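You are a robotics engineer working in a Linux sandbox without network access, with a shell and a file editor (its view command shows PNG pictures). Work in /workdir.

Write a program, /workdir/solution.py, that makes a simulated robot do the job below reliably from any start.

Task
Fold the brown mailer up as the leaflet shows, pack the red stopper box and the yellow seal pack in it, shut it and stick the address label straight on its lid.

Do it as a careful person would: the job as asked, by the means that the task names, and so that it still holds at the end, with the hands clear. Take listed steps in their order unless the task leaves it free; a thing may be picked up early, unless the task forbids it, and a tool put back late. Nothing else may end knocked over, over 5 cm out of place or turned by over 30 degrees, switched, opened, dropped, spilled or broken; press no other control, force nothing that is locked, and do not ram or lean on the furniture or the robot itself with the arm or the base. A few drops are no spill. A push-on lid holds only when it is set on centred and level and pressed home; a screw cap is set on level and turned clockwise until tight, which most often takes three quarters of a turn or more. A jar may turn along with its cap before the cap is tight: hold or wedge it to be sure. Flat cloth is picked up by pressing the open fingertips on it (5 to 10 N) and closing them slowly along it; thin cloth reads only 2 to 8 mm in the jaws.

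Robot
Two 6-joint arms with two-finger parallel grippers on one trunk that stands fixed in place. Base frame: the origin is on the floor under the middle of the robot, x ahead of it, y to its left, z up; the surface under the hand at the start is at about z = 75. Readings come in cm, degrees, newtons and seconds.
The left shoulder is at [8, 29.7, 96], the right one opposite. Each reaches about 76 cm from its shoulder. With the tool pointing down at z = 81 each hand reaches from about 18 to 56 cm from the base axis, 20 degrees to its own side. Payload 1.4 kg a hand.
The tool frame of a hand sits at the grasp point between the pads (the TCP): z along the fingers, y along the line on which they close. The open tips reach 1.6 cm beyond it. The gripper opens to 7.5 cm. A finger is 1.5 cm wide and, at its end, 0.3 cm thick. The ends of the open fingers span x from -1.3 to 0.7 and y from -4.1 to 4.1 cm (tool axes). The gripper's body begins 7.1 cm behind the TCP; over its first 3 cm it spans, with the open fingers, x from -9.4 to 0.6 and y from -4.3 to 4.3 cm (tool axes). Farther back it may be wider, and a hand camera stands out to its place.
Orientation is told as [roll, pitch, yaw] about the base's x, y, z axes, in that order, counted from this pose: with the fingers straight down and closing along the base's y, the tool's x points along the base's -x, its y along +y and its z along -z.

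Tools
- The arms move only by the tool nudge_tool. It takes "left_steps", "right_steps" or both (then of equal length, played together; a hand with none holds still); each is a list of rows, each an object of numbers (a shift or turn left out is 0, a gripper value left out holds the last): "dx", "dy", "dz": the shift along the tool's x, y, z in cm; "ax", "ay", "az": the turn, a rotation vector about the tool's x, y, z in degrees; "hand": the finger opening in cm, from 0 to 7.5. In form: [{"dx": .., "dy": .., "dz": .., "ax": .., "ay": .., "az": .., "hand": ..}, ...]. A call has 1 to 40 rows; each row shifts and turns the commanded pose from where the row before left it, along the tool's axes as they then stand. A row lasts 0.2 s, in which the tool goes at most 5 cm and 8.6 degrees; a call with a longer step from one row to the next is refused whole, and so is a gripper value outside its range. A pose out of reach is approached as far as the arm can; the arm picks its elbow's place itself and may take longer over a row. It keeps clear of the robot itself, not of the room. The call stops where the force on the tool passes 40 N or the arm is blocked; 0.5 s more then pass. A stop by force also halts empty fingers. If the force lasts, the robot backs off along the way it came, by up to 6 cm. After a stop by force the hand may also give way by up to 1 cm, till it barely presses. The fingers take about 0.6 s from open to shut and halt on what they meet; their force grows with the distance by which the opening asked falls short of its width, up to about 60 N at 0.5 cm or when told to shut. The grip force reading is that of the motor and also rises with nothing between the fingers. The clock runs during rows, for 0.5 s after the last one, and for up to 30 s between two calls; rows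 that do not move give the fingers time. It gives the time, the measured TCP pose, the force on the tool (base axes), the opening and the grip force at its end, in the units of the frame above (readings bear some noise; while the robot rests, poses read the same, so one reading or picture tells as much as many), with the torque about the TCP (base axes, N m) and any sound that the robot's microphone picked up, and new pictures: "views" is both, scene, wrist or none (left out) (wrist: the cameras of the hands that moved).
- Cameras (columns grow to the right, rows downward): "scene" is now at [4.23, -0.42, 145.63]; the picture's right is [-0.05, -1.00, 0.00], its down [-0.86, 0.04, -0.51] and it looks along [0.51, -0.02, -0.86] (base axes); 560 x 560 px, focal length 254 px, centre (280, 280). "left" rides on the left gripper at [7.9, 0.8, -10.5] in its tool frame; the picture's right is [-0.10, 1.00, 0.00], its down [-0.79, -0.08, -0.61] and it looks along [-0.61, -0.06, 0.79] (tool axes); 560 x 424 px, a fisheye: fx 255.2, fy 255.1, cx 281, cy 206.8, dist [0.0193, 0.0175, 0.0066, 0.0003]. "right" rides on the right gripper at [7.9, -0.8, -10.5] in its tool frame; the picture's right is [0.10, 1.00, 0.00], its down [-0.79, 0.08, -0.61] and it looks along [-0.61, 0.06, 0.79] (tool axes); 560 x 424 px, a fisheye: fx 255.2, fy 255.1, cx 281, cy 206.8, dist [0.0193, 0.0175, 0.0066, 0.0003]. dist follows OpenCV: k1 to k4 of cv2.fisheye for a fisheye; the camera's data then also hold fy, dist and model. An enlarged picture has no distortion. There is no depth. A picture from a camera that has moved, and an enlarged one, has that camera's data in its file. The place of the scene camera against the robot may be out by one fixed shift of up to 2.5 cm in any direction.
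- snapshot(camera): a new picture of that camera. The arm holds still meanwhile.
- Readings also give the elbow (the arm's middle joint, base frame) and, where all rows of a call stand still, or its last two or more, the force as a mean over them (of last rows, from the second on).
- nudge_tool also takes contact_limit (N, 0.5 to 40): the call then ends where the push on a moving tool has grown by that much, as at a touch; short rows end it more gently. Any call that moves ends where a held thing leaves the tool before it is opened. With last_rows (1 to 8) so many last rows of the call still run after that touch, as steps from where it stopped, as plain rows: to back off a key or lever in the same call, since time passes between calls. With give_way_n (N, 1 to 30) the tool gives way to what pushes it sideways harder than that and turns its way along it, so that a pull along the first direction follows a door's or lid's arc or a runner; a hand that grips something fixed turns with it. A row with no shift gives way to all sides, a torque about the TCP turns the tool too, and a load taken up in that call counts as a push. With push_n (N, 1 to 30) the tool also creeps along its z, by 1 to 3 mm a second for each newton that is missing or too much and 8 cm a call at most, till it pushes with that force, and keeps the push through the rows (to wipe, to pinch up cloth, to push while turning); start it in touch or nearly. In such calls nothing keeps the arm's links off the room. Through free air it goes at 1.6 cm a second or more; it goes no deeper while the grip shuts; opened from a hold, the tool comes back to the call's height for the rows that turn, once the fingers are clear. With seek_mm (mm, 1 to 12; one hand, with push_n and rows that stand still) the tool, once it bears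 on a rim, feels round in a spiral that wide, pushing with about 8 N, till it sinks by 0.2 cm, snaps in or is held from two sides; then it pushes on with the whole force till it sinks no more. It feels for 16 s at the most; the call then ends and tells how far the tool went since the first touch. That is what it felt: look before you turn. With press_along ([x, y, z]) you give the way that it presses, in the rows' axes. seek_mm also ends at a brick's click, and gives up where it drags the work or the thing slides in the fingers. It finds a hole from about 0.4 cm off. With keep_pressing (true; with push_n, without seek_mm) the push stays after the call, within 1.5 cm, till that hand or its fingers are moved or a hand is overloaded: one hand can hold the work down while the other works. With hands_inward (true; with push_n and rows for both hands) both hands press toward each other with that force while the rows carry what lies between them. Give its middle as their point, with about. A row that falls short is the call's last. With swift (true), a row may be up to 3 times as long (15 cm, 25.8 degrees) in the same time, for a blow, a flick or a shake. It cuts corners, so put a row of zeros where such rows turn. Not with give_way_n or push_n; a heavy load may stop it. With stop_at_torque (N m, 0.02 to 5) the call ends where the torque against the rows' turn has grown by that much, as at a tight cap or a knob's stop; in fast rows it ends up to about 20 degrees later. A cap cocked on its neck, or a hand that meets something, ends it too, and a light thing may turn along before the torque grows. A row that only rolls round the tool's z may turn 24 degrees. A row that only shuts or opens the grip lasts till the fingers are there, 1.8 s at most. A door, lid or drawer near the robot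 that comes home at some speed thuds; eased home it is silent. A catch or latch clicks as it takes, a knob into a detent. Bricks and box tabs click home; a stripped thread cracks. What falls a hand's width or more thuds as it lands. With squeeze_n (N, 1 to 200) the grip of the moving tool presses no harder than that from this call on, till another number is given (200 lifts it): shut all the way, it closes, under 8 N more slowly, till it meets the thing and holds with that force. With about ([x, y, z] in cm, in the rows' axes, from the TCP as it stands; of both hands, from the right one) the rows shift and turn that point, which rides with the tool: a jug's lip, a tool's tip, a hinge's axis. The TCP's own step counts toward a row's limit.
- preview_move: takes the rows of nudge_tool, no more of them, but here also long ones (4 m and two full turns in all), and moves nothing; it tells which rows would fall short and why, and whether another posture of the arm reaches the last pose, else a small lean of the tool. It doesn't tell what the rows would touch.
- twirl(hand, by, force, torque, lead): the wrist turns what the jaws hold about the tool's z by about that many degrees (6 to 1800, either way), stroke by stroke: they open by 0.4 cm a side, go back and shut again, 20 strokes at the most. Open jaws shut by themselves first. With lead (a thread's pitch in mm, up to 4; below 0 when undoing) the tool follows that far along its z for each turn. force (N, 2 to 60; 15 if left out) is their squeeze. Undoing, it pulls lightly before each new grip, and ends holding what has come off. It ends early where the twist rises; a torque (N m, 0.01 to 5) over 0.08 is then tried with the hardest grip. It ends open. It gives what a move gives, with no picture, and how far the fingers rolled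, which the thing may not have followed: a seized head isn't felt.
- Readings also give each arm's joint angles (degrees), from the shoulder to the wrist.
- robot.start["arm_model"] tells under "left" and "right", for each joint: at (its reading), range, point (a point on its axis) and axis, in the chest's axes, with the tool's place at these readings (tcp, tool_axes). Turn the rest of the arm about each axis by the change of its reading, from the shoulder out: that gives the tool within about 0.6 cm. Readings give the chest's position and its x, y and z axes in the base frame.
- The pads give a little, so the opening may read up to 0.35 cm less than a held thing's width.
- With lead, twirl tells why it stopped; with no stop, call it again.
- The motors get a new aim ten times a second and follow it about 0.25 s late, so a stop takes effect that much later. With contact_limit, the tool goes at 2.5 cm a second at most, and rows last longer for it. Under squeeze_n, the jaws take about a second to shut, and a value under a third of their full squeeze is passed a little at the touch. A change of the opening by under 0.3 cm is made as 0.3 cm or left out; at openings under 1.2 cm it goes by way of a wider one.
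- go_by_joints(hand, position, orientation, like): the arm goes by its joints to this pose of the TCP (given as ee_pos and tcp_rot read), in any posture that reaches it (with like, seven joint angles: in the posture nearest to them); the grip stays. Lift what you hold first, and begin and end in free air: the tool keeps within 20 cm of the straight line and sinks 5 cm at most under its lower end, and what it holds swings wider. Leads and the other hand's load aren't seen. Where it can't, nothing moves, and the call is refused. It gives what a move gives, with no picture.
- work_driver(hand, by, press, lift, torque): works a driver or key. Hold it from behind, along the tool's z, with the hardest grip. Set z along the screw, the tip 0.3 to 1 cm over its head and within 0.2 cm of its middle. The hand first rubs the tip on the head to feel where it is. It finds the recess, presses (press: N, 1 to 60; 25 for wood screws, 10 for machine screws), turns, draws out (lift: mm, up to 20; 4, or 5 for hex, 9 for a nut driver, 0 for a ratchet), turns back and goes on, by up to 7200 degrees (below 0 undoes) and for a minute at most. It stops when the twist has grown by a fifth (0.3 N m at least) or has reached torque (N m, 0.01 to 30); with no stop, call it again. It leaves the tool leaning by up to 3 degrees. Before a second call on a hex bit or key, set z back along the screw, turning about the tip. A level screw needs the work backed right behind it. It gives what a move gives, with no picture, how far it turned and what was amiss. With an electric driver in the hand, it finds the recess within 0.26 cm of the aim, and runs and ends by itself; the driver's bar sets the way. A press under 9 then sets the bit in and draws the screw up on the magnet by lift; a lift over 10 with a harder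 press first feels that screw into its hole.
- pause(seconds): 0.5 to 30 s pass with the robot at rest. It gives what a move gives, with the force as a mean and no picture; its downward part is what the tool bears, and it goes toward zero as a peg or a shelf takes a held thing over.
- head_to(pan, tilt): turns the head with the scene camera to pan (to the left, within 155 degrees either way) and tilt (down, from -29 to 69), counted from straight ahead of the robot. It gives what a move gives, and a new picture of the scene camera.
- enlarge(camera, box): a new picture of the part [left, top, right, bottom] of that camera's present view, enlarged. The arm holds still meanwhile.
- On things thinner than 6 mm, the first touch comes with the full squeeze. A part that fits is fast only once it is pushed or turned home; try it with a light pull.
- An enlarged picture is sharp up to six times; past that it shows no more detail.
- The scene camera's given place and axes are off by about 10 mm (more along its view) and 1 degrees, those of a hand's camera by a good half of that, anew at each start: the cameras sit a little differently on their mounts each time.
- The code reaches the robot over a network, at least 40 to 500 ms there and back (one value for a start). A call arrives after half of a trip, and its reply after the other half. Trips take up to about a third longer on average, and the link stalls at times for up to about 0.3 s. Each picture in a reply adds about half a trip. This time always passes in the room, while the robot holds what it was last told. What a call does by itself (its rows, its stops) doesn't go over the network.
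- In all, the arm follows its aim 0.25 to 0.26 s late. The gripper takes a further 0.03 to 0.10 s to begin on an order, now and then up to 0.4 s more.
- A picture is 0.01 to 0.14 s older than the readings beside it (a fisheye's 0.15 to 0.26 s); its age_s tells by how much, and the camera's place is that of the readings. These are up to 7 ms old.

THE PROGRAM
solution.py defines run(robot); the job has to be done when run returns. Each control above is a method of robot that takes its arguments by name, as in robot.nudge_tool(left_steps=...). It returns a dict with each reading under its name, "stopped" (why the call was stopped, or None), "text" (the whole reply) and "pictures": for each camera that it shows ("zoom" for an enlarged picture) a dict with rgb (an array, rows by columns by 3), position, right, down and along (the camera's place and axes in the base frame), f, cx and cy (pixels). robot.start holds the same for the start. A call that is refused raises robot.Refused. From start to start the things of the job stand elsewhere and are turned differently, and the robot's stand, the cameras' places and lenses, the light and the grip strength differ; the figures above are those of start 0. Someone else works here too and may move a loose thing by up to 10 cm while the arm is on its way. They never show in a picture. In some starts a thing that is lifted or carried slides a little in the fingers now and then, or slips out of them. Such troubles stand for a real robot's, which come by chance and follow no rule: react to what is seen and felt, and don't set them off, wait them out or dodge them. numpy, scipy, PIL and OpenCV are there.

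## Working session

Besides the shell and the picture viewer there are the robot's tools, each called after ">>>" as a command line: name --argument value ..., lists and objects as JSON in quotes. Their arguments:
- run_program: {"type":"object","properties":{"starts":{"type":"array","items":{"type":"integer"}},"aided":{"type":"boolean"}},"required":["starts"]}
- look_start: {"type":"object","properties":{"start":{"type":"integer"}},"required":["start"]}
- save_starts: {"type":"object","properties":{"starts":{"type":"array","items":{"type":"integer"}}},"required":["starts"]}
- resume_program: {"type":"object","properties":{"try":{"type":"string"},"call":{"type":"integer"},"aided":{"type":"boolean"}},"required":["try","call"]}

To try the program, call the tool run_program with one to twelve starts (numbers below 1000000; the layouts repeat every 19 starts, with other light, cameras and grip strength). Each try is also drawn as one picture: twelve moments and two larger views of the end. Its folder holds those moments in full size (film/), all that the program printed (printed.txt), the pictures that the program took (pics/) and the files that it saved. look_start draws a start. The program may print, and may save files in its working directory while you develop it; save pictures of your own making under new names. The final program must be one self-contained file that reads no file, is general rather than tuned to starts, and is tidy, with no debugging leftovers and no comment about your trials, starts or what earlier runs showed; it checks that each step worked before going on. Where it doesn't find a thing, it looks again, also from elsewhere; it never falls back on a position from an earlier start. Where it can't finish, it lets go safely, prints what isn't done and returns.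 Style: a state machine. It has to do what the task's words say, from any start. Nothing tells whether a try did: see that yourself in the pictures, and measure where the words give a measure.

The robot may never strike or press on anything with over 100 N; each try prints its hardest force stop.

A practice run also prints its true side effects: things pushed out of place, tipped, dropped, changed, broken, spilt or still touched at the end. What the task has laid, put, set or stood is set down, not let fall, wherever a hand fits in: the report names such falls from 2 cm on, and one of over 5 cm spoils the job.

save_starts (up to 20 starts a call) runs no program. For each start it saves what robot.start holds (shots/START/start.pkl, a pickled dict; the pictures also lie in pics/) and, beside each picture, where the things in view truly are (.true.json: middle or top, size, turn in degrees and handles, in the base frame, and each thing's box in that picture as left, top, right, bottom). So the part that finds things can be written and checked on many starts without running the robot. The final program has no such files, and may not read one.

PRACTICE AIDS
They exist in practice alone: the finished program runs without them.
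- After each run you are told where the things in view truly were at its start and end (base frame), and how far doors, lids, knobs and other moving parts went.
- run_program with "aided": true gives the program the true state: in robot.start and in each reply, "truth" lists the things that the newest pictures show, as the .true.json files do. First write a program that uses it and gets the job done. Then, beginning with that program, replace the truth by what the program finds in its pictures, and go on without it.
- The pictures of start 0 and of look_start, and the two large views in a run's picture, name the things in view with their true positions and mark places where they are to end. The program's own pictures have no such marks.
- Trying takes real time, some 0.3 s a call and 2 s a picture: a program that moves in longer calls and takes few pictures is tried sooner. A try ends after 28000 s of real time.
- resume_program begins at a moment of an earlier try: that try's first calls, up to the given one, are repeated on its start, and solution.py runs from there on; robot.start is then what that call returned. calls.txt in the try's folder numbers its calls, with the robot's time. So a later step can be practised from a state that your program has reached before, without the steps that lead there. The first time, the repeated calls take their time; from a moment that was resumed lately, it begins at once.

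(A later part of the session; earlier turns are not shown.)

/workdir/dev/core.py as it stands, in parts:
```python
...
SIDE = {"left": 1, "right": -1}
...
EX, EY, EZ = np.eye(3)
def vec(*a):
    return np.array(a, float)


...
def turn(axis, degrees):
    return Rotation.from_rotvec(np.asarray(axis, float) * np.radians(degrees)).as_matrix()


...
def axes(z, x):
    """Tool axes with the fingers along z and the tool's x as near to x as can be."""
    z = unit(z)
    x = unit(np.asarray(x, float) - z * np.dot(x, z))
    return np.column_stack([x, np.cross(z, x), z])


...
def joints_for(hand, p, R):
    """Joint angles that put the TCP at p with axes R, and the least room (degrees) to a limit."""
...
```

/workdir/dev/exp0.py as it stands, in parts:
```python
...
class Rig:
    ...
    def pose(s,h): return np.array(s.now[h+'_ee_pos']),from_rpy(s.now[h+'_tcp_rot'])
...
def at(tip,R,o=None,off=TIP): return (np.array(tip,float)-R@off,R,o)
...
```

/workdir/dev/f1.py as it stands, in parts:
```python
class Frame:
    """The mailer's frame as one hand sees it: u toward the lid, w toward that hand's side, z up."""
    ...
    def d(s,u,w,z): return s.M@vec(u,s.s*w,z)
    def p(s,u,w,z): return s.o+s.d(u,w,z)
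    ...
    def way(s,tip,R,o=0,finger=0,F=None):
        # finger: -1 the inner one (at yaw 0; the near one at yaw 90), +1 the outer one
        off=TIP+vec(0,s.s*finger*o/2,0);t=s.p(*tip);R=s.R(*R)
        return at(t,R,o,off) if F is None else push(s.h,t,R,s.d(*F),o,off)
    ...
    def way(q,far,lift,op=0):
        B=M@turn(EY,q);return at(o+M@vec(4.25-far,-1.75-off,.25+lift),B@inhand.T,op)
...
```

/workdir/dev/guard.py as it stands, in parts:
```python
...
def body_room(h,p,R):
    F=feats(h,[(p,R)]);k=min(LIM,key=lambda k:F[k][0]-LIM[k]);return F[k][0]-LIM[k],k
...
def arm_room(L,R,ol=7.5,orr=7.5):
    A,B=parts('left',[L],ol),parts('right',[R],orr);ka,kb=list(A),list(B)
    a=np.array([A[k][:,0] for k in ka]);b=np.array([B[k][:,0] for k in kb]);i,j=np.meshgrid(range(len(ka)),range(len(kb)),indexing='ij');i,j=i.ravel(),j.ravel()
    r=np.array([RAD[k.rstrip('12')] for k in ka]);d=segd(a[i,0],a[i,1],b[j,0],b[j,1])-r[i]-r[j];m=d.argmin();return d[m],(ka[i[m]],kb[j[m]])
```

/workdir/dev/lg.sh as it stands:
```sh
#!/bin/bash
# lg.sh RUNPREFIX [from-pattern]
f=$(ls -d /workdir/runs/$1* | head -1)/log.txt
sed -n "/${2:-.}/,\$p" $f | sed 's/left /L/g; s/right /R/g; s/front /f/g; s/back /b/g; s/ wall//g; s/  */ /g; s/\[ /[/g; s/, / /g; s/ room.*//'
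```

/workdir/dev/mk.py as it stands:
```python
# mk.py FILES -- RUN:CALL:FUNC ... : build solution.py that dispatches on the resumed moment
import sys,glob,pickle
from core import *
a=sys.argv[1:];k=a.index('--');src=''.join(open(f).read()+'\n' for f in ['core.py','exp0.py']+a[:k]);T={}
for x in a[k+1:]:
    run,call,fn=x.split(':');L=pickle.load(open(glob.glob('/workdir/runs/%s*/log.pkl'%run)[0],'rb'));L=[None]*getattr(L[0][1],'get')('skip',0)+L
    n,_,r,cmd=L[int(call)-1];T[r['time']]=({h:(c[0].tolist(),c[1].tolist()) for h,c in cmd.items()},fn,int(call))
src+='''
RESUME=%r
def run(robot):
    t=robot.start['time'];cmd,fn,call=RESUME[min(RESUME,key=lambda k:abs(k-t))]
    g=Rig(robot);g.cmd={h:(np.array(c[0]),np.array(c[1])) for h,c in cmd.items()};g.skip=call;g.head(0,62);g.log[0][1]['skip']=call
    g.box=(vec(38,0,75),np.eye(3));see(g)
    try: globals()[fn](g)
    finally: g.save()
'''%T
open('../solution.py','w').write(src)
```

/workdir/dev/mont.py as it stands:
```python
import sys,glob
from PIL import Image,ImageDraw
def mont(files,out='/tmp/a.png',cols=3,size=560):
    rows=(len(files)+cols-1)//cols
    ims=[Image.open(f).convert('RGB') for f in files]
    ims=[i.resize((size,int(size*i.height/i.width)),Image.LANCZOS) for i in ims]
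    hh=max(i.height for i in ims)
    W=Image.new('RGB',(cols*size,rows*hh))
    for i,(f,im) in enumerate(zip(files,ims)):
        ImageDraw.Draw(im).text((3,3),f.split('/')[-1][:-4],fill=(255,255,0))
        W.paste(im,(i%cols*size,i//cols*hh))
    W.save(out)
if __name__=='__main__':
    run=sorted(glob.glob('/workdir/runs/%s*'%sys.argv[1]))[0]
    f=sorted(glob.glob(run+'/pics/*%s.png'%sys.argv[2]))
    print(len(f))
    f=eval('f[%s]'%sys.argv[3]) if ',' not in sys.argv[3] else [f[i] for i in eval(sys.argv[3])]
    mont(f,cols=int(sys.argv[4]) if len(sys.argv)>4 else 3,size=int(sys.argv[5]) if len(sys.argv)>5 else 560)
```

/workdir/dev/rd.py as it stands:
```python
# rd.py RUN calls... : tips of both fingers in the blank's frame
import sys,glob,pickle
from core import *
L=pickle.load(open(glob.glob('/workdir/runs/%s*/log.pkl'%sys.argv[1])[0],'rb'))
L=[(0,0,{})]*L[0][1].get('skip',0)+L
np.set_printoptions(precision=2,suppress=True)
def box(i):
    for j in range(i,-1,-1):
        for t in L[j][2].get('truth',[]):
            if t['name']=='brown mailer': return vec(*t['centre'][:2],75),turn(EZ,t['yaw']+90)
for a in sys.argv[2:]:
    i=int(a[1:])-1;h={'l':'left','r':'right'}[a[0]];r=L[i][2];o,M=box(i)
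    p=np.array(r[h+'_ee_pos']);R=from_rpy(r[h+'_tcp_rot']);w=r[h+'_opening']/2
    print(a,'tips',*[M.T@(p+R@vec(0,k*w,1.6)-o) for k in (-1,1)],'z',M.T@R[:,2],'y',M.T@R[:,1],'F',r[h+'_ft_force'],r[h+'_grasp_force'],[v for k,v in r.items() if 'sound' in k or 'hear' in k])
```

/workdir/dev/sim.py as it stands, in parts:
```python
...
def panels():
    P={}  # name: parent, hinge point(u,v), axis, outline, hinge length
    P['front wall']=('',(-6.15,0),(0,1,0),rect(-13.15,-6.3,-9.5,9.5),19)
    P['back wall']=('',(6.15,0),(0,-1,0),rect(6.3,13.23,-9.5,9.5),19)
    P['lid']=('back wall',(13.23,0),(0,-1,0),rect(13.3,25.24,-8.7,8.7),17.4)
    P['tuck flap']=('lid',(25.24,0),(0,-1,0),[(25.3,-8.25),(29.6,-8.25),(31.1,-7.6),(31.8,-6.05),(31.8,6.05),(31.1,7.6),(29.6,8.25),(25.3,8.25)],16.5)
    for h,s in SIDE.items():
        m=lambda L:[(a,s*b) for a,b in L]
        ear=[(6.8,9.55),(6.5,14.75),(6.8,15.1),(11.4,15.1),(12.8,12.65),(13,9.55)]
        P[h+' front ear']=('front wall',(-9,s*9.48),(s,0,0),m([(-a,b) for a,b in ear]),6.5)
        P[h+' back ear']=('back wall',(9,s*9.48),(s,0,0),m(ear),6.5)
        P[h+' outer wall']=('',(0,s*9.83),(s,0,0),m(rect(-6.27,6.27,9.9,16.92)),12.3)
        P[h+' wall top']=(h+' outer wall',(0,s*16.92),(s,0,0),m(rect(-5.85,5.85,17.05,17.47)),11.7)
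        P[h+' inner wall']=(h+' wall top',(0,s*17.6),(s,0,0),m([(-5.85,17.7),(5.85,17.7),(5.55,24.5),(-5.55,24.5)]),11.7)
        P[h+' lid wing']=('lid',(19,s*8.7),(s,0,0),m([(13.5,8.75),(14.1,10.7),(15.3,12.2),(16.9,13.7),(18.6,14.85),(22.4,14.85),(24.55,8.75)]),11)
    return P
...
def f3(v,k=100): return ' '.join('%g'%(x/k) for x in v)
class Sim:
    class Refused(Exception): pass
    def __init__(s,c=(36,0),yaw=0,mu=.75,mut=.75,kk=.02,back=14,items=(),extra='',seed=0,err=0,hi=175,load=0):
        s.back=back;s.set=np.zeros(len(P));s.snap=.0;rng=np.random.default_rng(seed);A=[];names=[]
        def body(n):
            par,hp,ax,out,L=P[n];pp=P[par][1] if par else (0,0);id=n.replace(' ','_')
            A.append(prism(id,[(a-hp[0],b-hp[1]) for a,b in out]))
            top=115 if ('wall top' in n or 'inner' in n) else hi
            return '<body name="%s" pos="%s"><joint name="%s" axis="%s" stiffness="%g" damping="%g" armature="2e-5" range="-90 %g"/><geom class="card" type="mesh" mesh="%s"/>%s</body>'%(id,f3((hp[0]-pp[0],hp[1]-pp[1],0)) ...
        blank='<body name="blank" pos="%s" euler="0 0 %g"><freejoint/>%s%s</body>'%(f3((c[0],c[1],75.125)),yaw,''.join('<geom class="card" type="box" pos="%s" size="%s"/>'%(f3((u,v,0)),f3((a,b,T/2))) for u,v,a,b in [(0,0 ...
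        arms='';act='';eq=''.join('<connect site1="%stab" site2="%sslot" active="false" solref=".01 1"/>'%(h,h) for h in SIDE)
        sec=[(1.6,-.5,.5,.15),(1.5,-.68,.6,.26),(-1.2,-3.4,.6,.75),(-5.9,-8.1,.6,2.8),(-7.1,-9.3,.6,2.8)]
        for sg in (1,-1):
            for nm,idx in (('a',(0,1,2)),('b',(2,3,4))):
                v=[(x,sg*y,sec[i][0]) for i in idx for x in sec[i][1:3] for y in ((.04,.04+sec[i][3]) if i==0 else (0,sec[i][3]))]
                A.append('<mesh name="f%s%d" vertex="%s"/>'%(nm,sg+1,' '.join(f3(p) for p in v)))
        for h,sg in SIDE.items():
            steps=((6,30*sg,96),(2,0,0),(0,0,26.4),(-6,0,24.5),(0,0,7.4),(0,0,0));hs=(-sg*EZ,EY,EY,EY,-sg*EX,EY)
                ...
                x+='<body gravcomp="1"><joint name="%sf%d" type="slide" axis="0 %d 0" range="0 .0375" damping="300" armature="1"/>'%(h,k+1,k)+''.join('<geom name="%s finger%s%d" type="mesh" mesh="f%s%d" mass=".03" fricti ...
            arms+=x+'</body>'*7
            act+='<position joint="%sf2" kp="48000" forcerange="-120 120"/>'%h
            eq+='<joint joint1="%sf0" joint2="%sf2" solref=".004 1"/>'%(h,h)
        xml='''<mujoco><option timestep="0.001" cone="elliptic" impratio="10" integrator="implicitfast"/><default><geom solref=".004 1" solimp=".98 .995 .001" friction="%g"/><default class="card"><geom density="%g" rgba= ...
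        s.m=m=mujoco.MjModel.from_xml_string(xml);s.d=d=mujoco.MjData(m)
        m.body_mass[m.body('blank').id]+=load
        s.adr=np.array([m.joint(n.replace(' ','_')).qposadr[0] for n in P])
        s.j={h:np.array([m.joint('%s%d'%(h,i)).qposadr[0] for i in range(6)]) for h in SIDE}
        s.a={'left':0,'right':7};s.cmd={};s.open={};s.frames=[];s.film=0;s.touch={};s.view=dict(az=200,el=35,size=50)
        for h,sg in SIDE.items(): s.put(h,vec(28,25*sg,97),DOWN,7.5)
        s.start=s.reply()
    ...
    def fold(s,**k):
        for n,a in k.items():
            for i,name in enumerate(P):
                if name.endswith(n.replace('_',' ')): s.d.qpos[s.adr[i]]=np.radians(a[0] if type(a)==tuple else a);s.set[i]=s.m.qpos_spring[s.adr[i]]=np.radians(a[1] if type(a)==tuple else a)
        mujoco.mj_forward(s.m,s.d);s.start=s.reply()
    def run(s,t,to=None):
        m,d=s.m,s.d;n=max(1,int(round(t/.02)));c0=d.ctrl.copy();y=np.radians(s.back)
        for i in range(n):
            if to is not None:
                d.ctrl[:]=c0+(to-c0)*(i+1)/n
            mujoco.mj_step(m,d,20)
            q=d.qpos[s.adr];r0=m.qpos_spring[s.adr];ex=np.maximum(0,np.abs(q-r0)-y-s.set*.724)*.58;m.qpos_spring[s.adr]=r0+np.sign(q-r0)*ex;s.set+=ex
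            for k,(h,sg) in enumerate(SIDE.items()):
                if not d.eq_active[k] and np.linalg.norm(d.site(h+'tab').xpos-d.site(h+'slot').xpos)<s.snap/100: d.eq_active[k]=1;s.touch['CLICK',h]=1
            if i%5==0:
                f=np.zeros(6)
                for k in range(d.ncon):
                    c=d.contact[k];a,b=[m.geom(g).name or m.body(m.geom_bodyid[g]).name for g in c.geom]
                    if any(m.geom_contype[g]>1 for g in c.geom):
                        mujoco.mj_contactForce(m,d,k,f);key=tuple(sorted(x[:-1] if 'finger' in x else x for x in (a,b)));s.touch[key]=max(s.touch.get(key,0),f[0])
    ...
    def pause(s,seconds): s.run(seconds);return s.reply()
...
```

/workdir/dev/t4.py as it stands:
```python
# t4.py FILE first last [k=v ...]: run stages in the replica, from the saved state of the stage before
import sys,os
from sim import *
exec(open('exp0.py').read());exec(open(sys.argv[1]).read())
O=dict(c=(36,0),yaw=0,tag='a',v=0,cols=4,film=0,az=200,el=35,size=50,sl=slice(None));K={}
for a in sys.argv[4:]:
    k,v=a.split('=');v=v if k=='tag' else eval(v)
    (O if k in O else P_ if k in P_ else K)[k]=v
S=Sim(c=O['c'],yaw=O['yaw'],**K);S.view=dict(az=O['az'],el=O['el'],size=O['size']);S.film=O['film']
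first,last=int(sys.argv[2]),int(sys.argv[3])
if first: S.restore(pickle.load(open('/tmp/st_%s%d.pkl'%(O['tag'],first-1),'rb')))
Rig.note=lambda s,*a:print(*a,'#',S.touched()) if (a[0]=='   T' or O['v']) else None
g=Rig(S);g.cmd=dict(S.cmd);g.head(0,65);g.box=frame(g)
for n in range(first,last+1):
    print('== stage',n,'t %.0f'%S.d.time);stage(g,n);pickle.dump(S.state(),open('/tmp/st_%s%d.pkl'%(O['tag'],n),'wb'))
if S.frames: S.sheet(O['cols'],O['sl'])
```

>>> resume_program --try "024_start28" --call 55 --aided true

```text
start 28: the program crashed; ended at 103 s after 0 calls; force stops 0; side effects: sp mailer right back ear is still touched; sp mailer left side is still touched; sp mailer left inner is still touched; picture: runs/025_start28/film.png
truly, at the start (base frame, cm): brown mailer middle [35.9, -0.1, 75.1], turned -85.0 degrees; red stopper box middle [49.5, 30.2, 76.4], turned 166.0 degrees; brown mailer inside top [36.3, 0.0, 75.3], turned -85.0 degrees; yellow seal pack middle [71.4, 25.8, 75.9], turned 138.0 degrees; address label middle [41.0, -39.5, 82.5], turned -91.0 degrees; brown mailer right front ear middle [27.5, -13.1, 75.1], turned to -0.0 degrees (shut 90.0, open 0.0); brown mailer right outer wall middle [37.1, -13.4, 75.1], turned to 0.0 degrees (shut 90.0, open 0.0); brown mailer right wall top middle [37.5, -17.3, 75.1], turned to 0.0 degrees (shut 90.0, open 0.0); brown mailer right inner wall middle [37.8, -21.1, 75.1], turned to 0.0 degrees (shut 90.0, open 0.0); brown mailer front wall middle [26.2, -0.9, 75.1], turned to 0.0 degrees (shut 90.0, open 0.0); brown mailer right back ear middle [46.5, -11.4, 75.1], turned to 0.0 degrees (shut 90.0, open 0.0); brown mailer back wall middle [45.5, 0.8, 75.1], turned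 to -0.0 degrees (shut 90.0, open 0.0); brown mailer left front ear middle [25.2, 11.3, 75.1], turned to -0.0 degrees (shut 90.0, open 0.0); brown mailer right lid wing middle [56.1, -9.6, 75.1], turned to 0.0 degrees (shut 90.0, open 0.0); brown mailer left outer wall middle [34.6, 13.3, 75.1], turned to 0.0 degrees (shut 90.0, open 0.0); brown mailer lid middle [55.0, 1.7, 75.1], turned to -0.0 degrees (shut 90.0, open 0.0)
truly, at the end (base frame, cm): brown mailer middle [38.3, -0.2, 75.1], turned -85.0 degrees; red stopper box middle [49.5, 30.2, 76.4], turned 166.0 degrees; brown mailer inside top [38.7, -0.2, 75.3], turned -85.0 degrees; yellow seal pack middle [71.4, 25.8, 75.9], turned 138.0 degrees; address label middle [41.0, -39.5, 82.5], turned -91.0 degrees; brown mailer left outer wall middle [37.5, 9.6, 78.7], turned to 89.9 degrees (shut 90.0, open 0.0); brown mailer left inner wall middle [37.5, 9.0, 79.0], turned to 108.3 degrees (shut 90.0, open 0.0); brown mailer right back ear middle [42.5, -9.1, 78.6], turned to 94.9 degrees (shut 90.0, open 0.0); brown mailer left back ear middle [41.0, 9.6, 78.6], turned to 89.6 degrees (shut 90.0, open 0.0); brown mailer left wall top middle [37.5, 9.3, 82.4], turned to 71.8 degrees (shut 90.0, open 0.0); brown mailer right outer wall middle [39.4, -13.5, 75.2], turned to 0.2 degrees (shut 90.0, open 0.0); brown mailer right wall top middle [39.7, -17.4, 75.2], turned to 0.1 degrees (shut 90.0, open 0.0); brown mailer left front ear middle [27.8, 11.3, 75.2], turned to 0.1 degrees (shut 90.0, open 0.0); brown mailer right lid wing middle [45.6, -11.0, 88.3], turned to 0.0 degrees (shut 90.0, open 0.0); brown mailer back wall middle [44.5, 0.3, 78.7], turned to 88.7 degrees (shut 90.0, open 0.0); brown mailer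 right front ear middle [29.7, -13.2, 75.2], turned to 1.1 degrees (shut 90.0, open 0.0)
truly, parts that move: brown mailer right front ear turns from 90 (shut) to 0 (open) degrees: -0 at the start, -0 to 9.4 on the way, 1.1 at the end; brown mailer right outer wall turns from 90 (shut) to 0 (open) degrees: 0 at the start, 0 to 10 on the way, 0.2 at the end; brown mailer right wall top turns from 90 (shut) to 0 (open) degrees: 0 at the start, -0.1 to 0.1 on the way, 0.1 at the end; brown mailer right inner wall turns from 90 (shut) to 0 (open) degrees: 0 at the start, -0.1 to 0 on the way, -0.1 at the end; brown mailer front wall turns from 90 (shut) to 0 (open) degrees: 0 at the start, 0 to 0.2 on the way, 0.2 at the end; brown mailer right back ear turns from 90 (shut) to 0 (open) degrees: 0 at the start, 0 to 172 on the way, 94.9 at the end; brown mailer back wall turns from 90 (shut) to 0 (open) degrees: -0 at the start, -0.1 to 88.7 on the way, 88.7 at the end; brown mailer left front ear turns from 90 (shut) to 0 (open) degrees: -0 at the start, -0 to 0.1 on the way, 0.1 at the end
Traceback (most recent call last):
  File "solution.py", line 345, in run
    V=FP[robot.start['pictures']['scene']['f']]
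         ~~~~~~~~~~~~~~~~~~~~~~~^^^^^^^^^
KeyError: 'scene'
```

```bash
cd /workdir/dev; python - <<'E'
s=open('mk.py').read()
s=s.replace("n,_,r,cmd=L[int(call)-1];T[r['time']]=","n,_,r,cmd=L[int(call)-1];T[[x[2]['time'] for x in L[:int(call)] if x and 'time' in x[2]][-1]]=")
s=s.replace("t=robot.start['time'];cmd","robot.start=robot.pause(seconds=.5);t=robot.start['time']-.6;cmd").replace("g.skip=call;g.head","call+=1;g.skip=call;g.head")
open('mk.py','w').write(s)
E
python mk.py f1.py x2.py -- 024_start28:55:xc && tail -8 ../solution.py | cut -c1-200
```

```text
RESUME={103.1: ({'left': ([33.40225418906166, 10.8992743515261, 75.80983415733132], [[-0.8974576293919808, -0.07313691029099095, 0.4349951675584599], [-0.0389064895865367, 0.9954398622923326, 0.087096
def run(robot):
    robot.start=robot.pause(seconds=.5);t=robot.start['time']-.6;cmd,fn,call=RESUME[min(RESUME,key=lambda k:abs(k-t))]
    g=Rig(robot);g.cmd={h:(np.array(c[0]),np.array(c[1])) for h,c in cmd.items()};call+=1;g.skip=call;g.head(0,62);g.log[0][1]['skip']=call
    g.box=(vec(38,0,75),np.eye(3));see(g)
    try: globals()[fn](g)
    finally: g.save()
```

>>> resume_program --try "024_start28" --call 55 --aided true

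```text
start 28: the program ran to its end; ended at 188 s after 65 calls; force stops 0; side effects: none; picture: runs/026_start28/film.png
truly, at the start (base frame, cm): brown mailer middle [35.9, -0.1, 75.1], turned -85.0 degrees; red stopper box middle [49.5, 30.2, 76.4], turned 166.0 degrees; brown mailer inside top [36.3, 0.0, 75.3], turned -85.0 degrees; yellow seal pack middle [71.4, 25.8, 75.9], turned 138.0 degrees; address label middle [41.0, -39.5, 82.5], turned -91.0 degrees; brown mailer right front ear middle [27.5, -13.1, 75.1], turned to -0.0 degrees (shut 90.0, open 0.0); brown mailer right outer wall middle [37.1, -13.4, 75.1], turned to 0.0 degrees (shut 90.0, open 0.0); brown mailer right wall top middle [37.5, -17.3, 75.1], turned to 0.0 degrees (shut 90.0, open 0.0); brown mailer right inner wall middle [37.8, -21.1, 75.1], turned to 0.0 degrees (shut 90.0, open 0.0); brown mailer front wall middle [26.2, -0.9, 75.1], turned to 0.0 degrees (shut 90.0, open 0.0); brown mailer right back ear middle [46.5, -11.4, 75.1], turned to 0.0 degrees (shut 90.0, open 0.0); brown mailer back wall middle [45.5, 0.8, 75.1], turned to -0.0 degrees (shut 90.0, open 0.0); brown mailer left front ear middle [25.2, 11.3, 75.1], turned to -0.0 degrees (shut 90.0, open 0.0); brown mailer right lid wing middle [56.1, -9.6, 75.1], turned to 0.0 degrees (shut 90.0, open 0.0); brown mailer left outer wall middle [34.6, 13.3, 75.1], turned to 0.0 degrees (shut 90.0, open 0.0); brown mailer lid middle [55.0, 1.7, 75.1], turned to -0.0 degrees (shut 90.0, open 0.0)
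truly, at the end (base frame, cm): brown mailer middle [39.8, 10.0, 75.1], turned -89.0 degrees; red stopper box middle [49.5, 30.2, 76.4], turned 166.0 degrees; brown mailer inside top [40.2, 10.0, 75.3], turned -89.0 degrees; yellow seal pack middle [71.4, 25.8, 75.9], turned 138.0 degrees; address label middle [41.0, -39.5, 82.5], turned -91.0 degrees; brown mailer left wall top middle [39.6, 19.5, 82.3], turned to 89.9 degrees (shut 90.0, open 0.0); brown mailer left lid wing middle [45.9, 21.5, 88.3], turned to 0.8 degrees (shut 90.0, open 0.0); brown mailer left front ear middle [30.0, 22.0, 75.2], turned to 1.1 degrees (shut 90.0, open 0.0); brown mailer left outer wall middle [39.6, 19.9, 78.7], turned to 89.6 degrees (shut 90.0, open 0.0); brown mailer left inner wall middle [39.6, 19.1, 78.8], turned to 89.5 degrees (shut 90.0, open 0.0); brown mailer left back ear middle [43.1, 19.6, 78.6], turned to 89.5 degrees (shut 90.0, open 0.0); brown mailer lid middle [46.2, 10.1, 88.2], turned to 0.1 degrees (shut 90.0, open 0.0); brown mailer tuck flap middle [46.4, 10.2, 97.4], turned to -0.0 degrees (shut 90.0, open 0.0); label feeder middle [45.0, -39.6, 78.7], turned -91.0 degrees; brown mailer front wall middle [30.2, 9.8, 75.2], turned to 0.4 degrees (shut 90.0, open 0.0); brown mailer back wall middle [46.0, 10.1, 78.7], turned to 89.0 degrees (shut 90.0, open 0.0)
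truly, parts that move: brown mailer right front ear turns from 90 (shut) to 0 (open) degrees: -0 at the start, -0 to 1.2 on the way, 1.2 at the end; brown mailer right outer wall turns from 90 (shut) to 0 (open) degrees: 0 at the start, 0 to 90.4 on the way, 89.6 at the end; brown mailer right wall top turns from 90 (shut) to 0 (open) degrees: 0 at the start, 0 to 99.9 on the way, 91.2 at the end; brown mailer right inner wall turns from 90 (shut) to 0 (open) degrees: 0 at the start, -0.1 to 105.7 on the way, 88.2 at the end; brown mailer front wall turns from 90 (shut) to 0 (open) degrees: 0 at the start, 0 to 0.4 on the way, 0.4 at the end; brown mailer right back ear turns from 90 (shut) to 0 (open) degrees: 0 at the start, 0 to 95 on the way, 89.5 at the end; brown mailer back wall turns from 90 (shut) to 0 (open) degrees: -0 at the start, -0 to 89 on the way, 89 at the end; brown mailer left front ear turns from 90 (shut) to 0 (open) degrees: -0 at the start, -0 to 7.7 on the way, 1.1 at the end
STOPPED 35 stopped in row 5 (right hand): the held thing left the tool; the commanded pose is now the measured one []
STOPPED 41 stopped in row 1 (right hand): the held thing left the tool; the commanded pose is now the measured one []
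```

```bash
cd /workdir/dev; ./lg.sh 026 | sed "s/[(),']//g; s/outer //; s/wall top/ /; s/inner //; s/bear //" | grep -E '^ T|!!' | cut -c1-150
```

```text
 T 58 M [38.3 -0.2 75.1] -85.0 0; L90; L108; R95; Lbear 90; L  72; bwall 89; Rfear 1; Llid wing 1
 T 61 free [89.7   76.4 102.9 89.6] 88.7 o 2.16
 !! 62 heard click click
 T 63 above [89.7   80.5 98.8 89.5] 88.7 o 2.16
 T 65 palm 4 [90.4   86.1 93.5 90.1] 88.7 o 2.18
 T 67 palm 10 [90.4   93.0 87.4 90.0] 88.7 o 2.18
 T 69 palm 18 [90.3   93.0 87.3 90.0] 88.7 o 2.18
 T 71 shut 5 [90.4   93.8 86.6 90.0] 88.7 o 1.92
 T 73 open [89.9   93.8 86.4 89.6] 88.7 o 2.24
 T 75 off [89.6   93.0 86.4 89.5] 88.7 o 2.22
 T 80 M [39.8 8.7 75.3] -90.0 1; L88; L90; L  92; L90; bwall 89; Llid wing 1; Rbear 90; Router 1
 T 86 M [39.6 9.4 75.3] -89.0 1; L89; L90; L  92; Rinner 6; L90; Rwall top 7; Lfear 1; Router 13; bwall 89; Llid wing 1; Rfear 1
 T 88 M [39.7 9.8 75.3] -89.0 1; L89; L90; Rinner 10; R  99; Lwall top 92; Router 90; L90; Rbear 92; Lfear 1; Rfear 1; bwall 89
 T 90 deep [90.4   99.9 46.1 91.8] 88.7 o 4.56
 T 92 close [88.9   77.6 89.3 89.5] 88.7 o 1.86
 T 94 close [90.3   72.4 99.7 90.4] 88.7 o 1.7
 T 96 close [90.2   70.1 104.5 90.4] 88.7 o 1.44
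 T 98 close [89.9   74.6 105.6 89.6] 88.7 o 0.92
 T 101 free [89.7   78.0 101.3 89.6] 88.7 o 2.24
 T 103 above [89.7   78.5 100.8 89.6] 88.7 o 2.24
 !! 104 heard click click
 T 105 palm 4 [90.4   80.8 98.6 90.0] 88.7 o 2.24
 T 107 palm 10 [90.4   88.9 90.5 90.0] 88.7 o 2.24
 T 109 palm 18 [90.3   89.8 89.6 90.0] 88.8 o 2.24
 T 111 shut 5 [90.4   91.3 89.0 90.0] 88.8 o 1.5
 T 113 open [89.8   91.2 88.2 89.6] 88.8 o 2.2
 T 115 off [89.6   91.2 88.2 89.5] 88.9 o 2.2
 T 120 M [39.8 10.0 75.1] -89.0 0; L  90; Llid wing 1; Lfear 1; L90; L90; L90; bwall 89; Rfear 1
```

```bash
cd /workdir/dev
python - <<'E'
s=open('sim.py').read()
s=s.replace("ear=[(6.8,9.55),(6.5,14.75)","ear=[(6.45,9.55),(6.45,14.75)")
s=s.replace("kk=.02,back=14","kk=.065,back=14").replace("hi=175","hi=172")
s=s.replace("top=115 if ('wall top' in n or 'inner' in n) else hi","top=100 if 'wall top' in n else 114 if 'inner' in n else hi")
s=s.replace("kk*L,kk*L*.02,top","kk*L,kk*L*.02,top")
s=s.replace("""            q=d.qpos[s.adr];r0=m.qpos_spring[s.adr];ex=np.maximum(0,np.abs(q-r0)-y-s.set*.724)*.58;m.qpos_spring[s.adr]=r0+np.sign(q-r0)*ex;s.set+=ex
""","""            for _ in range(4):
                mujoco.mj_step(m,d,5)
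                q=d.qpos[s.adr];r0=m.qpos_spring[s.adr];s.set=np.maximum(s.set,q);sb=y+.42*np.maximum(0,s.set-y)
                m.qpos_spring[s.adr]=np.clip(r0,q-sb,q+sb);m.jnt_stiffness[s.jid]=s.k0*y/sb
""").replace("            mujoco.mj_step(m,d,20)\n","")
s=s.replace("        s.j={h:np","        s.jid=np.array([m.joint(n.replace(' ','_')).id for n in P]);s.k0=m.jnt_stiffness[s.jid].copy()\n        s.j={h:np")
s=s.replace("s.set[i]=s.m.qpos_spring[s.adr[i]]=np.radians(a[1] if type(a)==tuple else a)","r=a[1] if type(a)==tuple else a;s.m.qpos_spring[s.adr[i]]=np.radians(r);s.set[i]=np.radians(r/.58+14)")
s=s.replace("s.snap=.0","s.snap=.17")
s=s.replace("SIDE[n.split()[0]]*7.05,0)))","SIDE[n.split()[0]]*7.05,0)))").replace("SIDE[n.split()[0]]*6.7,0)","SIDE[n.split()[0]]*6.68,0)")
s=s.replace("f3((0,sg*9.15,.04))","f3((0,sg*9.15,.04))")
open('sim.py','w').write(s)
E
cat guard.py; python t4.py f1.py 0 2 tag=d 2>&1 | sed 's/left /L/g; s/right /R/g; s/front /f/g; s/back /b/g; s/ wall//g; s/finger/F/g' | cut -c1-130
```

```text
from fitg import parts,segd
from core import *
def feats(h,poses):
    A=parts(h,poses);n=len(poses);F={};s=SIDE[h]
    rep=lambda *a:np.tile(vec(*a),(n,1))
    B=dict(trunk=(rep(0,0,20),rep(0,0,140)),base=(rep(6,30*s,86),rep(6,30*s,96)),upper=A['upper'])
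    t=np.linspace(0,1,5)[:,None,None]
    for a in A:
        if a=='upper': continue
        g=a.rstrip('12')
        def put(b,d): F[g,b]=np.minimum(F.get((g,b),1e9),d)
        for b in B:
            if not (a=='fore' and b=='upper'): put(b,segd(*A[a],*B[b]))
        p=A[a][0]+t*(A[a][1]-A[a][0]);dx=p[...,0]-13.5;dz=p[...,2]-84
        put('deck',(np.hypot(np.maximum(dx,0),np.maximum(dz,0))+np.minimum(np.maximum(dx,dz),0)).min(0))
    return F
if __name__=='__main__':
    import pickle,re,collections
    ok=[];bad=[]
    for W,r in pickle.load(open('../runs/016_start9/prev.pkl','rb')):
        ms=re.findall(r'(left|right) hand would fall short: row (\d+)[^(]*\(row \d+: ([^;]*);',r)
        n=len(W['left']);first=min([int(m[1]) for m in ms]+[n+1])
        ok+=W['left'][max(7,first-6):first-1]
        if ms and 'body' in ms[0][2] and first>8: bad.append(W['left'][first-1])
    Fo,Fb=feats('left',ok),feats('left',bad)
    lo={k:np.percentile(Fo[k],.3) for k in Fo};m=np.array([Fb[k]-lo[k] for k in Fo]);K=list(Fo);c=collections.Counter(m.argmin(0))
    for i,n in c.most_common(): print(K[i],n,'least ok %.1f'%lo[K[i]],np.round(np.percentile(m[i][m.argmin(0)==i],[0,25,50,75,100]),1))
    un=np.where(m.min(0)>2.5)[0];print(len(un))
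    for i in un[:14]: print(np.round(bad[i][0]),np.round(to_rpy(bad[i][1])),np.round(joints_for('left',*bad[i])[0]))
LIM={('f','deck'):4.3,('b','deck'):6.3,('cam','deck'):4.5,('w','deck'):4.8,('link','deck'):7,('fore','deck'):9,('motor','deck'):7,('cam','base'):8,('f','base'):9.3,('b','base'):9.3,('w','base'):9.3,('link','base'):10,('cam','upper'):6.2,('f','upper'):8,('w','upper'):8,('b','upper'):8,('motor','upper'):9.5,('link','upper'):9.2}
def body_room(h,p,R):
    F=feats(h,[(p,R)]);k=min(LIM,key=lambda k:F[k][0]-LIM[k]);return F[k][0]-LIM[k],k
RAD=dict(upper=3.5,fore=3.5,link=3.8,motor=3,cam=2.3,f=1,w=1,b=1.3)
def arm_room(L,R,ol=7.5,orr=7.5):
    A,B=parts('left',[L],ol),parts('right',[R],orr);ka,kb=list(A),list(B)
    a=np.array([A[k][:,0] for k in ka]);b=np.array([B[k][:,0] for k in kb]);i,j=np.meshgrid(range(len(ka)),range(len(kb)),indexing='ij');i,j=i.ravel(),j.ravel()
    r=np.array([RAD[k.rstrip('12')] for k in ka]);d=segd(a[i,0],a[i,1],b[j,0],b[j,1])-r[i]-r[j];m=d.argmin();return d[m],(ka[i[m]],kb[j[m]])
== stage 0 t 0
   T 9 M [36.0, -0.0, 75.1] -90 0; Lbear 15 # back_wall|RFa 15, LFa|table 8, LFa|left_back_ear 5
   T 11 M [36.0, -0.0, 75.1] -90 0; Lbear 171 # back_wall|RFa 15, LFa|left_back_ear 3
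   T 14 M [36.0, -0.0, 75.1] -90 0; Lbear 91 # back_wall|RFa 15, LFa|left_back_ear 2
   T 21 M [36.0, -0.0, 75.1] -90 0; Lbear 91; Rbear 16 # back_wall|LFa 15, RFa|table 10, RFa|right_back_ear 5
   T 23 M [36.0, 0.0, 75.1] -90 0; Lbear 91; Rbear 172 # back_wall|LFa 15, RFa|right_back_ear 3
   T 26 M [36.0, 0.0, 75.1] -90 0; Lbear 91; Rbear 91 # back_wall|LFa 15, RFa|right_back_ear 2
   T 27 M [36.0, 0.0, 75.1] -90 0; Lbear 91; Rbear 91 # 
== stage 1 t 54
   T 31 M [36.0, -0.0, 75.1] -90 0; Lbear 90; Rbear 91 # LFa|left_back_ear 10, LFb|left_back_ear 9
   T 33 M [42.9, 0.9, 75.2] -90 0; Lbear 90; Rbear 91 # LFa|left_back_ear 9, LFb|left_back_ear 9
== stage 2 t 61
   T 36 M [43.5, 0.8, 77.9] -90 9; bwall -1; lid 8; tuck flap 2; Lbear 90; Rbear 91 # LFa|left_back_ear 9, LFb|left_back_ear 9
   T 38 M [43.6, 0.9, 77.5] -90 8; bwall -1; lid 7; tuck flap 2; Lbear 90; Rbear 91 # LFa|left_back_ear 16, LFb|left_back_ear 21
   T 40 M [43.7, 0.9, 76.6] -90 7; fwall 3; bwall 8; lid -1; Lbear 94; Louter 3; Rbear 91 # front_wall|RFa 2, front_wall|RFb 0, LF
   T 44 M [44.5, 0.9, 75.1] -89 0; fwall 10; Lbear 91; Rbear 91 # front_wall|RFa 3, LFa|left_back_ear 9, LFb|left_back_ear 9, fron
   T 46 M [45.2, 0.7, 75.1] -85 0; fwall 50; Lbear 91; Rbear 91 # blank|LFa 17, front_wall|RFa 9, front_wall|RFb 21
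   T 48 M [45.3, 0.7, 75.1] -85 0; fwall 48; Lbear 91; Rbear 91 # blank|LFa 20, front_wall|RFa 40, front_wall|RFb 100, RFa|table 3
   T 50 M [45.4, 0.7, 75.1] -85 0; fwall 21; Lbear 91; Rbear 91 # RFa|table 34, blank|LFa 17, front_wall|RFb 4, front_wall|RFa 4
   T 53 M [45.4, 0.7, 75.1] -85 0; fwall 21; Lbear 91; Rbear 91 # blank|LFa 14
```

```bash
cd /workdir/dev; python t4.py f1.py 2 2 tag=d az=270 el=5 size=30 cols=4 'sl=slice(0,8)' v=1 2>&1 | sed 's/left /L/g; s/right /R/g; s/front /f/g; s/back /b/g; s/ wall//g; s/finger/F/g' | cut -c1-200 | grep -A1 -E "^1[0-4] R"; python rd.py 024_start9 r37 r39 r45 r47 | cut -c1-150
```

```text
13 Rt 81.7 at [38.26 -3.58 82.06] err [-3.27 -0.69 -3.06] [-4.3  7.8  3.1] F [-9.4, -1.4, 2.0] o 7.51 room 44 # blank|LFa 17, front_wall|RFa 21, front_wall|RFb 44
   T 14 M [45.2, 0.7, 75.1] -85 0; fwall 50; Lbear 91; Rbear 91 # 
r37 tips [-5.1  -3.16  7.05] [-10.39  -3.14   1.73] z [ 0.67  0.34 -0.66] y [-0.71  0.   -0.71] F [-0.1, -1.0, -0.5] 0.1 []
r39 tips [-5.11 -3.15  7.04] [-10.4   -3.13   1.72] z [ 0.67  0.34 -0.66] y [-0.71  0.   -0.71] F [-0.3, 0.8, -1.5] 0.0 []
r45 tips [-0.51 -3.48 10.23] [-5.87 -3.34  4.98] z [ 0.67  0.3  -0.68] y [-0.71  0.02 -0.7 ] F [-5.3, -1.4, -0.1] 0.3 []
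r47 tips [ 2.62 -3.3   7.05] [-2.68 -3.35  1.84] z [ 0.67  0.29 -0.68] y [-0.71 -0.01 -0.7 ] F [-12.6, -4.0, 23.2] 0.1 []
```

View /tmp/a.png

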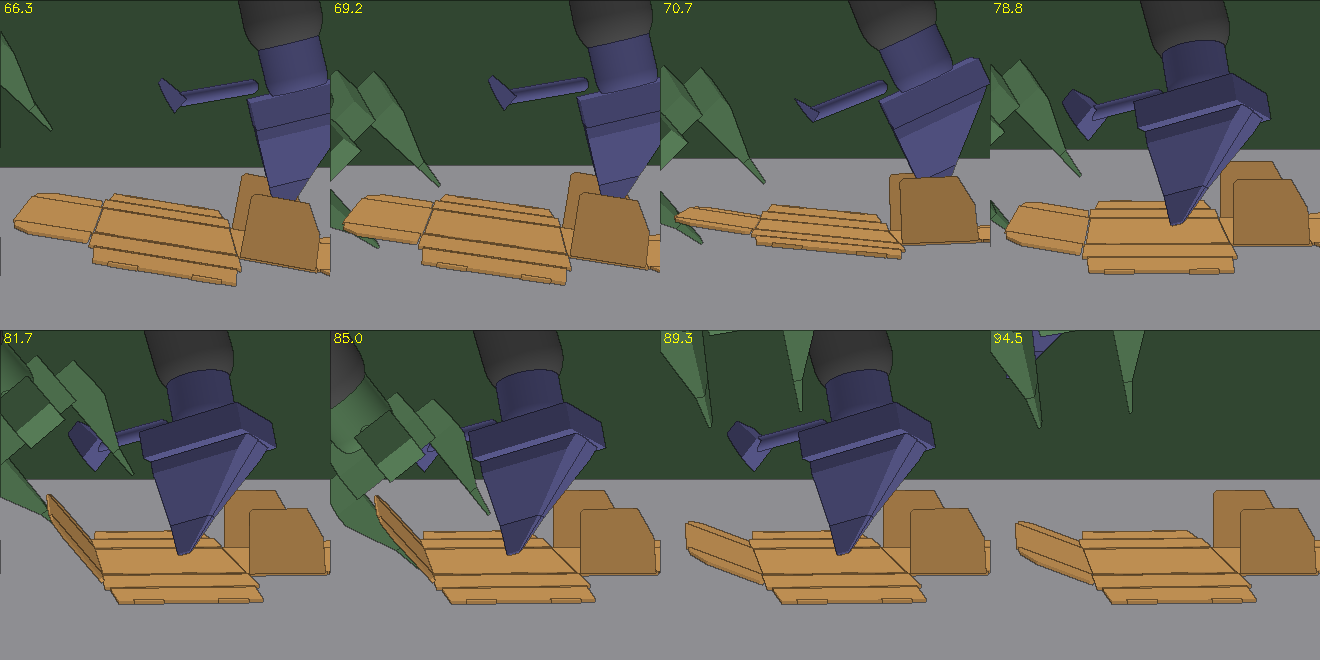

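```bash
cd /workdir/dev; ./lg.sh 024_start47 'stage 5' | cut -c1-140 | head -8; python mont.py 024_start47 zoom '[-11,-10]' 2 520; cat ../runs/024_start47/calls.txt | sed -n 42,48p | cut -c1-150
```

```text
== stage 5
43 Lt 85.0 at [39.04 29.22 84.28] err [-0.13 0.12 0.1 ] [0.6 0.1 0.1] F [-2.9 -1.6 0.6] o 0.0
44 Rt 86.7 at [40.73 -9.9 77.86] err [1.04 0.65 1.21] [0.9 -2.7 0.1] F [1.4 0.3 1.5] o 0.2
45 Lt 88.7 at [39.08 24.56 79.22] err [-0.01 0.06 0.04] [-0.2 0.3 0. ] F [1.0 0.5 -0.3] o 0.0
46 Rt 90.4 at [41.45 -9.14 78.5 ] err [1.75 1.02 1.51] [4.3 -4.1 -2.5] F [0.0 -2.4 1.5] o 0.22
 T 47 M [41.2 1.3 75.4] -99.0 2; Rbear 82; Louter 2; Lfear 2; Rfear 1; bwall 58
48 Lt 97.3 at [40.51 6.92 81.32] err [-0.16 0.01 0.23] [-0.2 -0.1 0.4] F [-0.3 1.4 0.2] o 5.4
 T 49 M [41.2 1.3 75.4] -99.0 2; Rbear 82; Lbear 90; Louter 2; Lfear 2; bwall 58; Rfear 1
22
42 82.8 s enlarge
43 85.0 s nudge_tool
44 86.7 s nudge_tool
45 88.7 s nudge_tool
46 90.4 s nudge_tool
47 90.6 s enlarge
48 97.3 s nudge_tool
```

View /tmp/a.png

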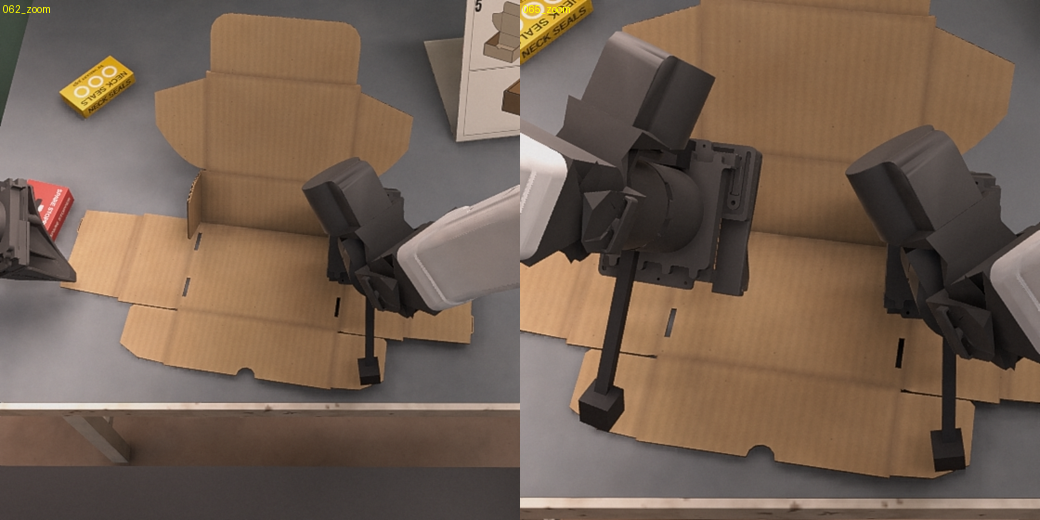

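```bash
cd /workdir/dev; cat > /tmp/k1.py <<'E'
import sys;sys.path.insert(0,'/workdir/dev')
from core import *
from guard import body_room,arm_room
exec(open('/workdir/dev/exp0.py').read());exec(open('/workdir/dev/f1.py').read())
def about(pose,c,T): return c+T@(pose[0]-c),T@pose[1]
def wing(f,th,ph,out):
    P=f.way((6.15,12.7,15),(90,out,0))[:2]
    return about(about(P,f.p(6.15,8.7,0),turn(EZ,f.s*th)),f.p(6.15,0,7.2),turn(f.M@EY,-ph))
def tuck(f,ph,t,tilt):
    R=turn(f.d(1,0,0),-f.s*tilt)@axes(f.d(0,-1,0),-EZ);P=at(f.p(6.15,5.5,7.2+12+3.6),R)[:2]
    return about(about(P,f.p(6.15,0,19.2),turn(f.M@EY,-t)),f.p(6.15,0,7.2),turn(f.M@EY,-ph))
def ev(h,L):
    Q=np.array([joints_for(h,*p)[0] for p in L]);return '%4.0f %4.1f d%3.0f'%(min(joints_for(h,*p)[1] for p in L),min(body_room(h,*p)[0] for p in L),np.abs(np.diff(Q,axis=0)).max())
for c in ((36,0),(39,0),(42,0),(45,0),(42,6),(42,12)):
  for out in (25,35):
    S=[(th,0) for th in range(0,96,19)]+[(95,p) for p in range(10,51,10)];L={h:[wing(Frame(h,vec(*c,75),np.eye(3)),*s,out) for s in S] for h in SIDE}
    print('wing',c,out,*[ev(h,L[h]) for h in SIDE],'arms %.1f'%min(arm_room(a,b,0,0)[0] for a,b in zip(L['left'],L['right'])),sep=' | ')
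for c,yaw in (((42,0),0),((42,6),0),((42,12),0),((46,6),0),((42,0),20),((46,0),15)):
    print('tuck',c,yaw,*[ev('right',[tuck(Frame('right',vec(*c,75),turn(EZ,yaw)),48,t,tilt) for t in range(0,106,15)]) for tilt in (-10,0,10,20)],sep=' | ')
E
python /tmp/k1.py
```

```text
wing | (36, 0) | 25 |   18 -0.1 d 31 |   18 -0.1 d 31 | arms 6.4
wing | (36, 0) | 35 |   -3 -1.1 d 45 |   -3 -1.1 d 45 | arms 6.1
wing | (39, 0) | 25 |   21  2.9 d 31 |   21  2.9 d 31 | arms 6.4
wing | (39, 0) | 35 |   -4 -1.2 d 40 |   -4 -1.2 d 40 | arms 6.1
wing | (42, 0) | 25 |   23  4.4 d 30 |   23  4.4 d 30 | arms 6.4
wing | (42, 0) | 35 |   -3 -0.6 d 37 |   -3 -0.6 d 37 | arms 6.1
wing | (45, 0) | 25 |   16  5.4 d 29 |   16  5.4 d 29 | arms 6.4
wing | (45, 0) | 35 |   -1  0.8 d 33 |   -1  0.8 d 33 | arms 6.1
wing | (42, 6) | 25 |   14  3.6 d 34 |   22  5.2 d 28 | arms 6.4
wing | (42, 6) | 35 |  -17 -1.2 d 39 |    9 -0.0 d 35 | arms 6.1
wing | (42, 12) | 25 |    5  1.1 d 39 |   19  5.8 d 26 | arms 6.4
wing | (42, 12) | 35 |  -32 -1.7 d 45 |   21  0.5 d 35 | arms 6.1
tuck | (42, 0) | 0 |  -53 -0.6 d 20 |  -35  2.6 d 15 |  -73  7.1 d341 |  -81  4.7 d 27
tuck | (42, 6) | 0 |  -41  0.1 d 16 |  -35  3.1 d 15 |  -61  6.5 d343 |  -78  6.9 d331
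tuck | (42, 12) | 0 |  -30  0.8 d 13 |  -35  3.7 d 15 |  -53  6.9 d 21 |  -61  9.7 d347
tuck | (46, 6) | 0 |  -34  3.8 d 15 |  -35  6.7 d 15 |  -58 10.1 d344 |  -92  6.4 d346
tuck | (42, 0) | 20 |  -74  5.2 d341 |  -40  7.9 d 15 |  -58  5.3 d  9 |  -69  3.4 d 11
tuck | (46, 0) | 15 |  -96  6.3 d358 |  -44  8.1 d 15 |  -66  5.4 d  9 |  -77  3.7 d 13
```

```bash
cd /workdir/dev; python - <<'E'
s=open('/tmp/k1.py').read()
s=s[:s.index('for c in ((36')]
s=s.replace("axes(f.d(0,-1,0),-EZ);P=at(f.p(6.15,5.5,7.2+12+3.6)","axes(f.d(0,-1,0),EZ);P=at(f.p(6.15,6.5,7.2+12+4.2)")
s+='''
for c,yaw in (((39,0),0),((42,0),0),((42,6),0),((42,12),0),((46,6),0),((42,0),20),((46,0),15),((46,0),-15)):
    print('tuck',c,yaw,*[ev('right',[tuck(Frame('right',vec(*c,75),turn(EZ,yaw)),48,t,tilt) for t in range(15,106,15)]) for tilt in (-20,-10,0,10,20)],sep=' | ')
'''
open('/tmp/k2.py','w').write(s)
E
python /tmp/k2.py
```

```text
tuck | (39, 0) | 0 |  -70  1.0 d 21 |  -54  3.8 d 13 |   -8  6.0 d 15 |  -73  4.2 d344 |  -78  2.5 d 31
tuck | (42, 0) | 0 |  -64  3.9 d 20 |  -48  6.8 d 13 |   -3  9.0 d 15 |  -81  4.2 d222 |  -82  1.6 d 30
tuck | (42, 6) | 0 |  -50  4.3 d 16 |  -32  6.8 d 10 |    0  9.0 d 15 |  -24  9.5 d 31 | -111  3.9 d353
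tuck | (42, 12) | 0 |  -39  4.9 d 13 |  -21  6.8 d 12 |    1  9.0 d 15 |  -12 11.4 d 23 |  -41  7.7 d 52
tuck | (46, 6) | 0 |  -43  8.1 d 15 |  -26 10.6 d 10 |    1 12.8 d 15 |  -28  9.5 d 35 | -107  1.9 d347
tuck | (42, 0) | 20 | -102  5.4 d351 |  -80  6.0 d344 |  -50  1.0 d 15 |  -72 -2.5 d  9 |  -86 -0.1 d 29
tuck | (46, 0) | 15 |  -74  7.0 d 39 | -107  7.4 d351 |  -57 -0.4 d 15 |  -85 -1.1 d 22 |  -89  1.7 d 35
tuck | (46, 0) | -15 |  -52  2.0 d 15 |  -34  5.2 d 12 |   -6  8.3 d 15 |  -20 10.3 d 23 |  -46  7.4 d 52
```

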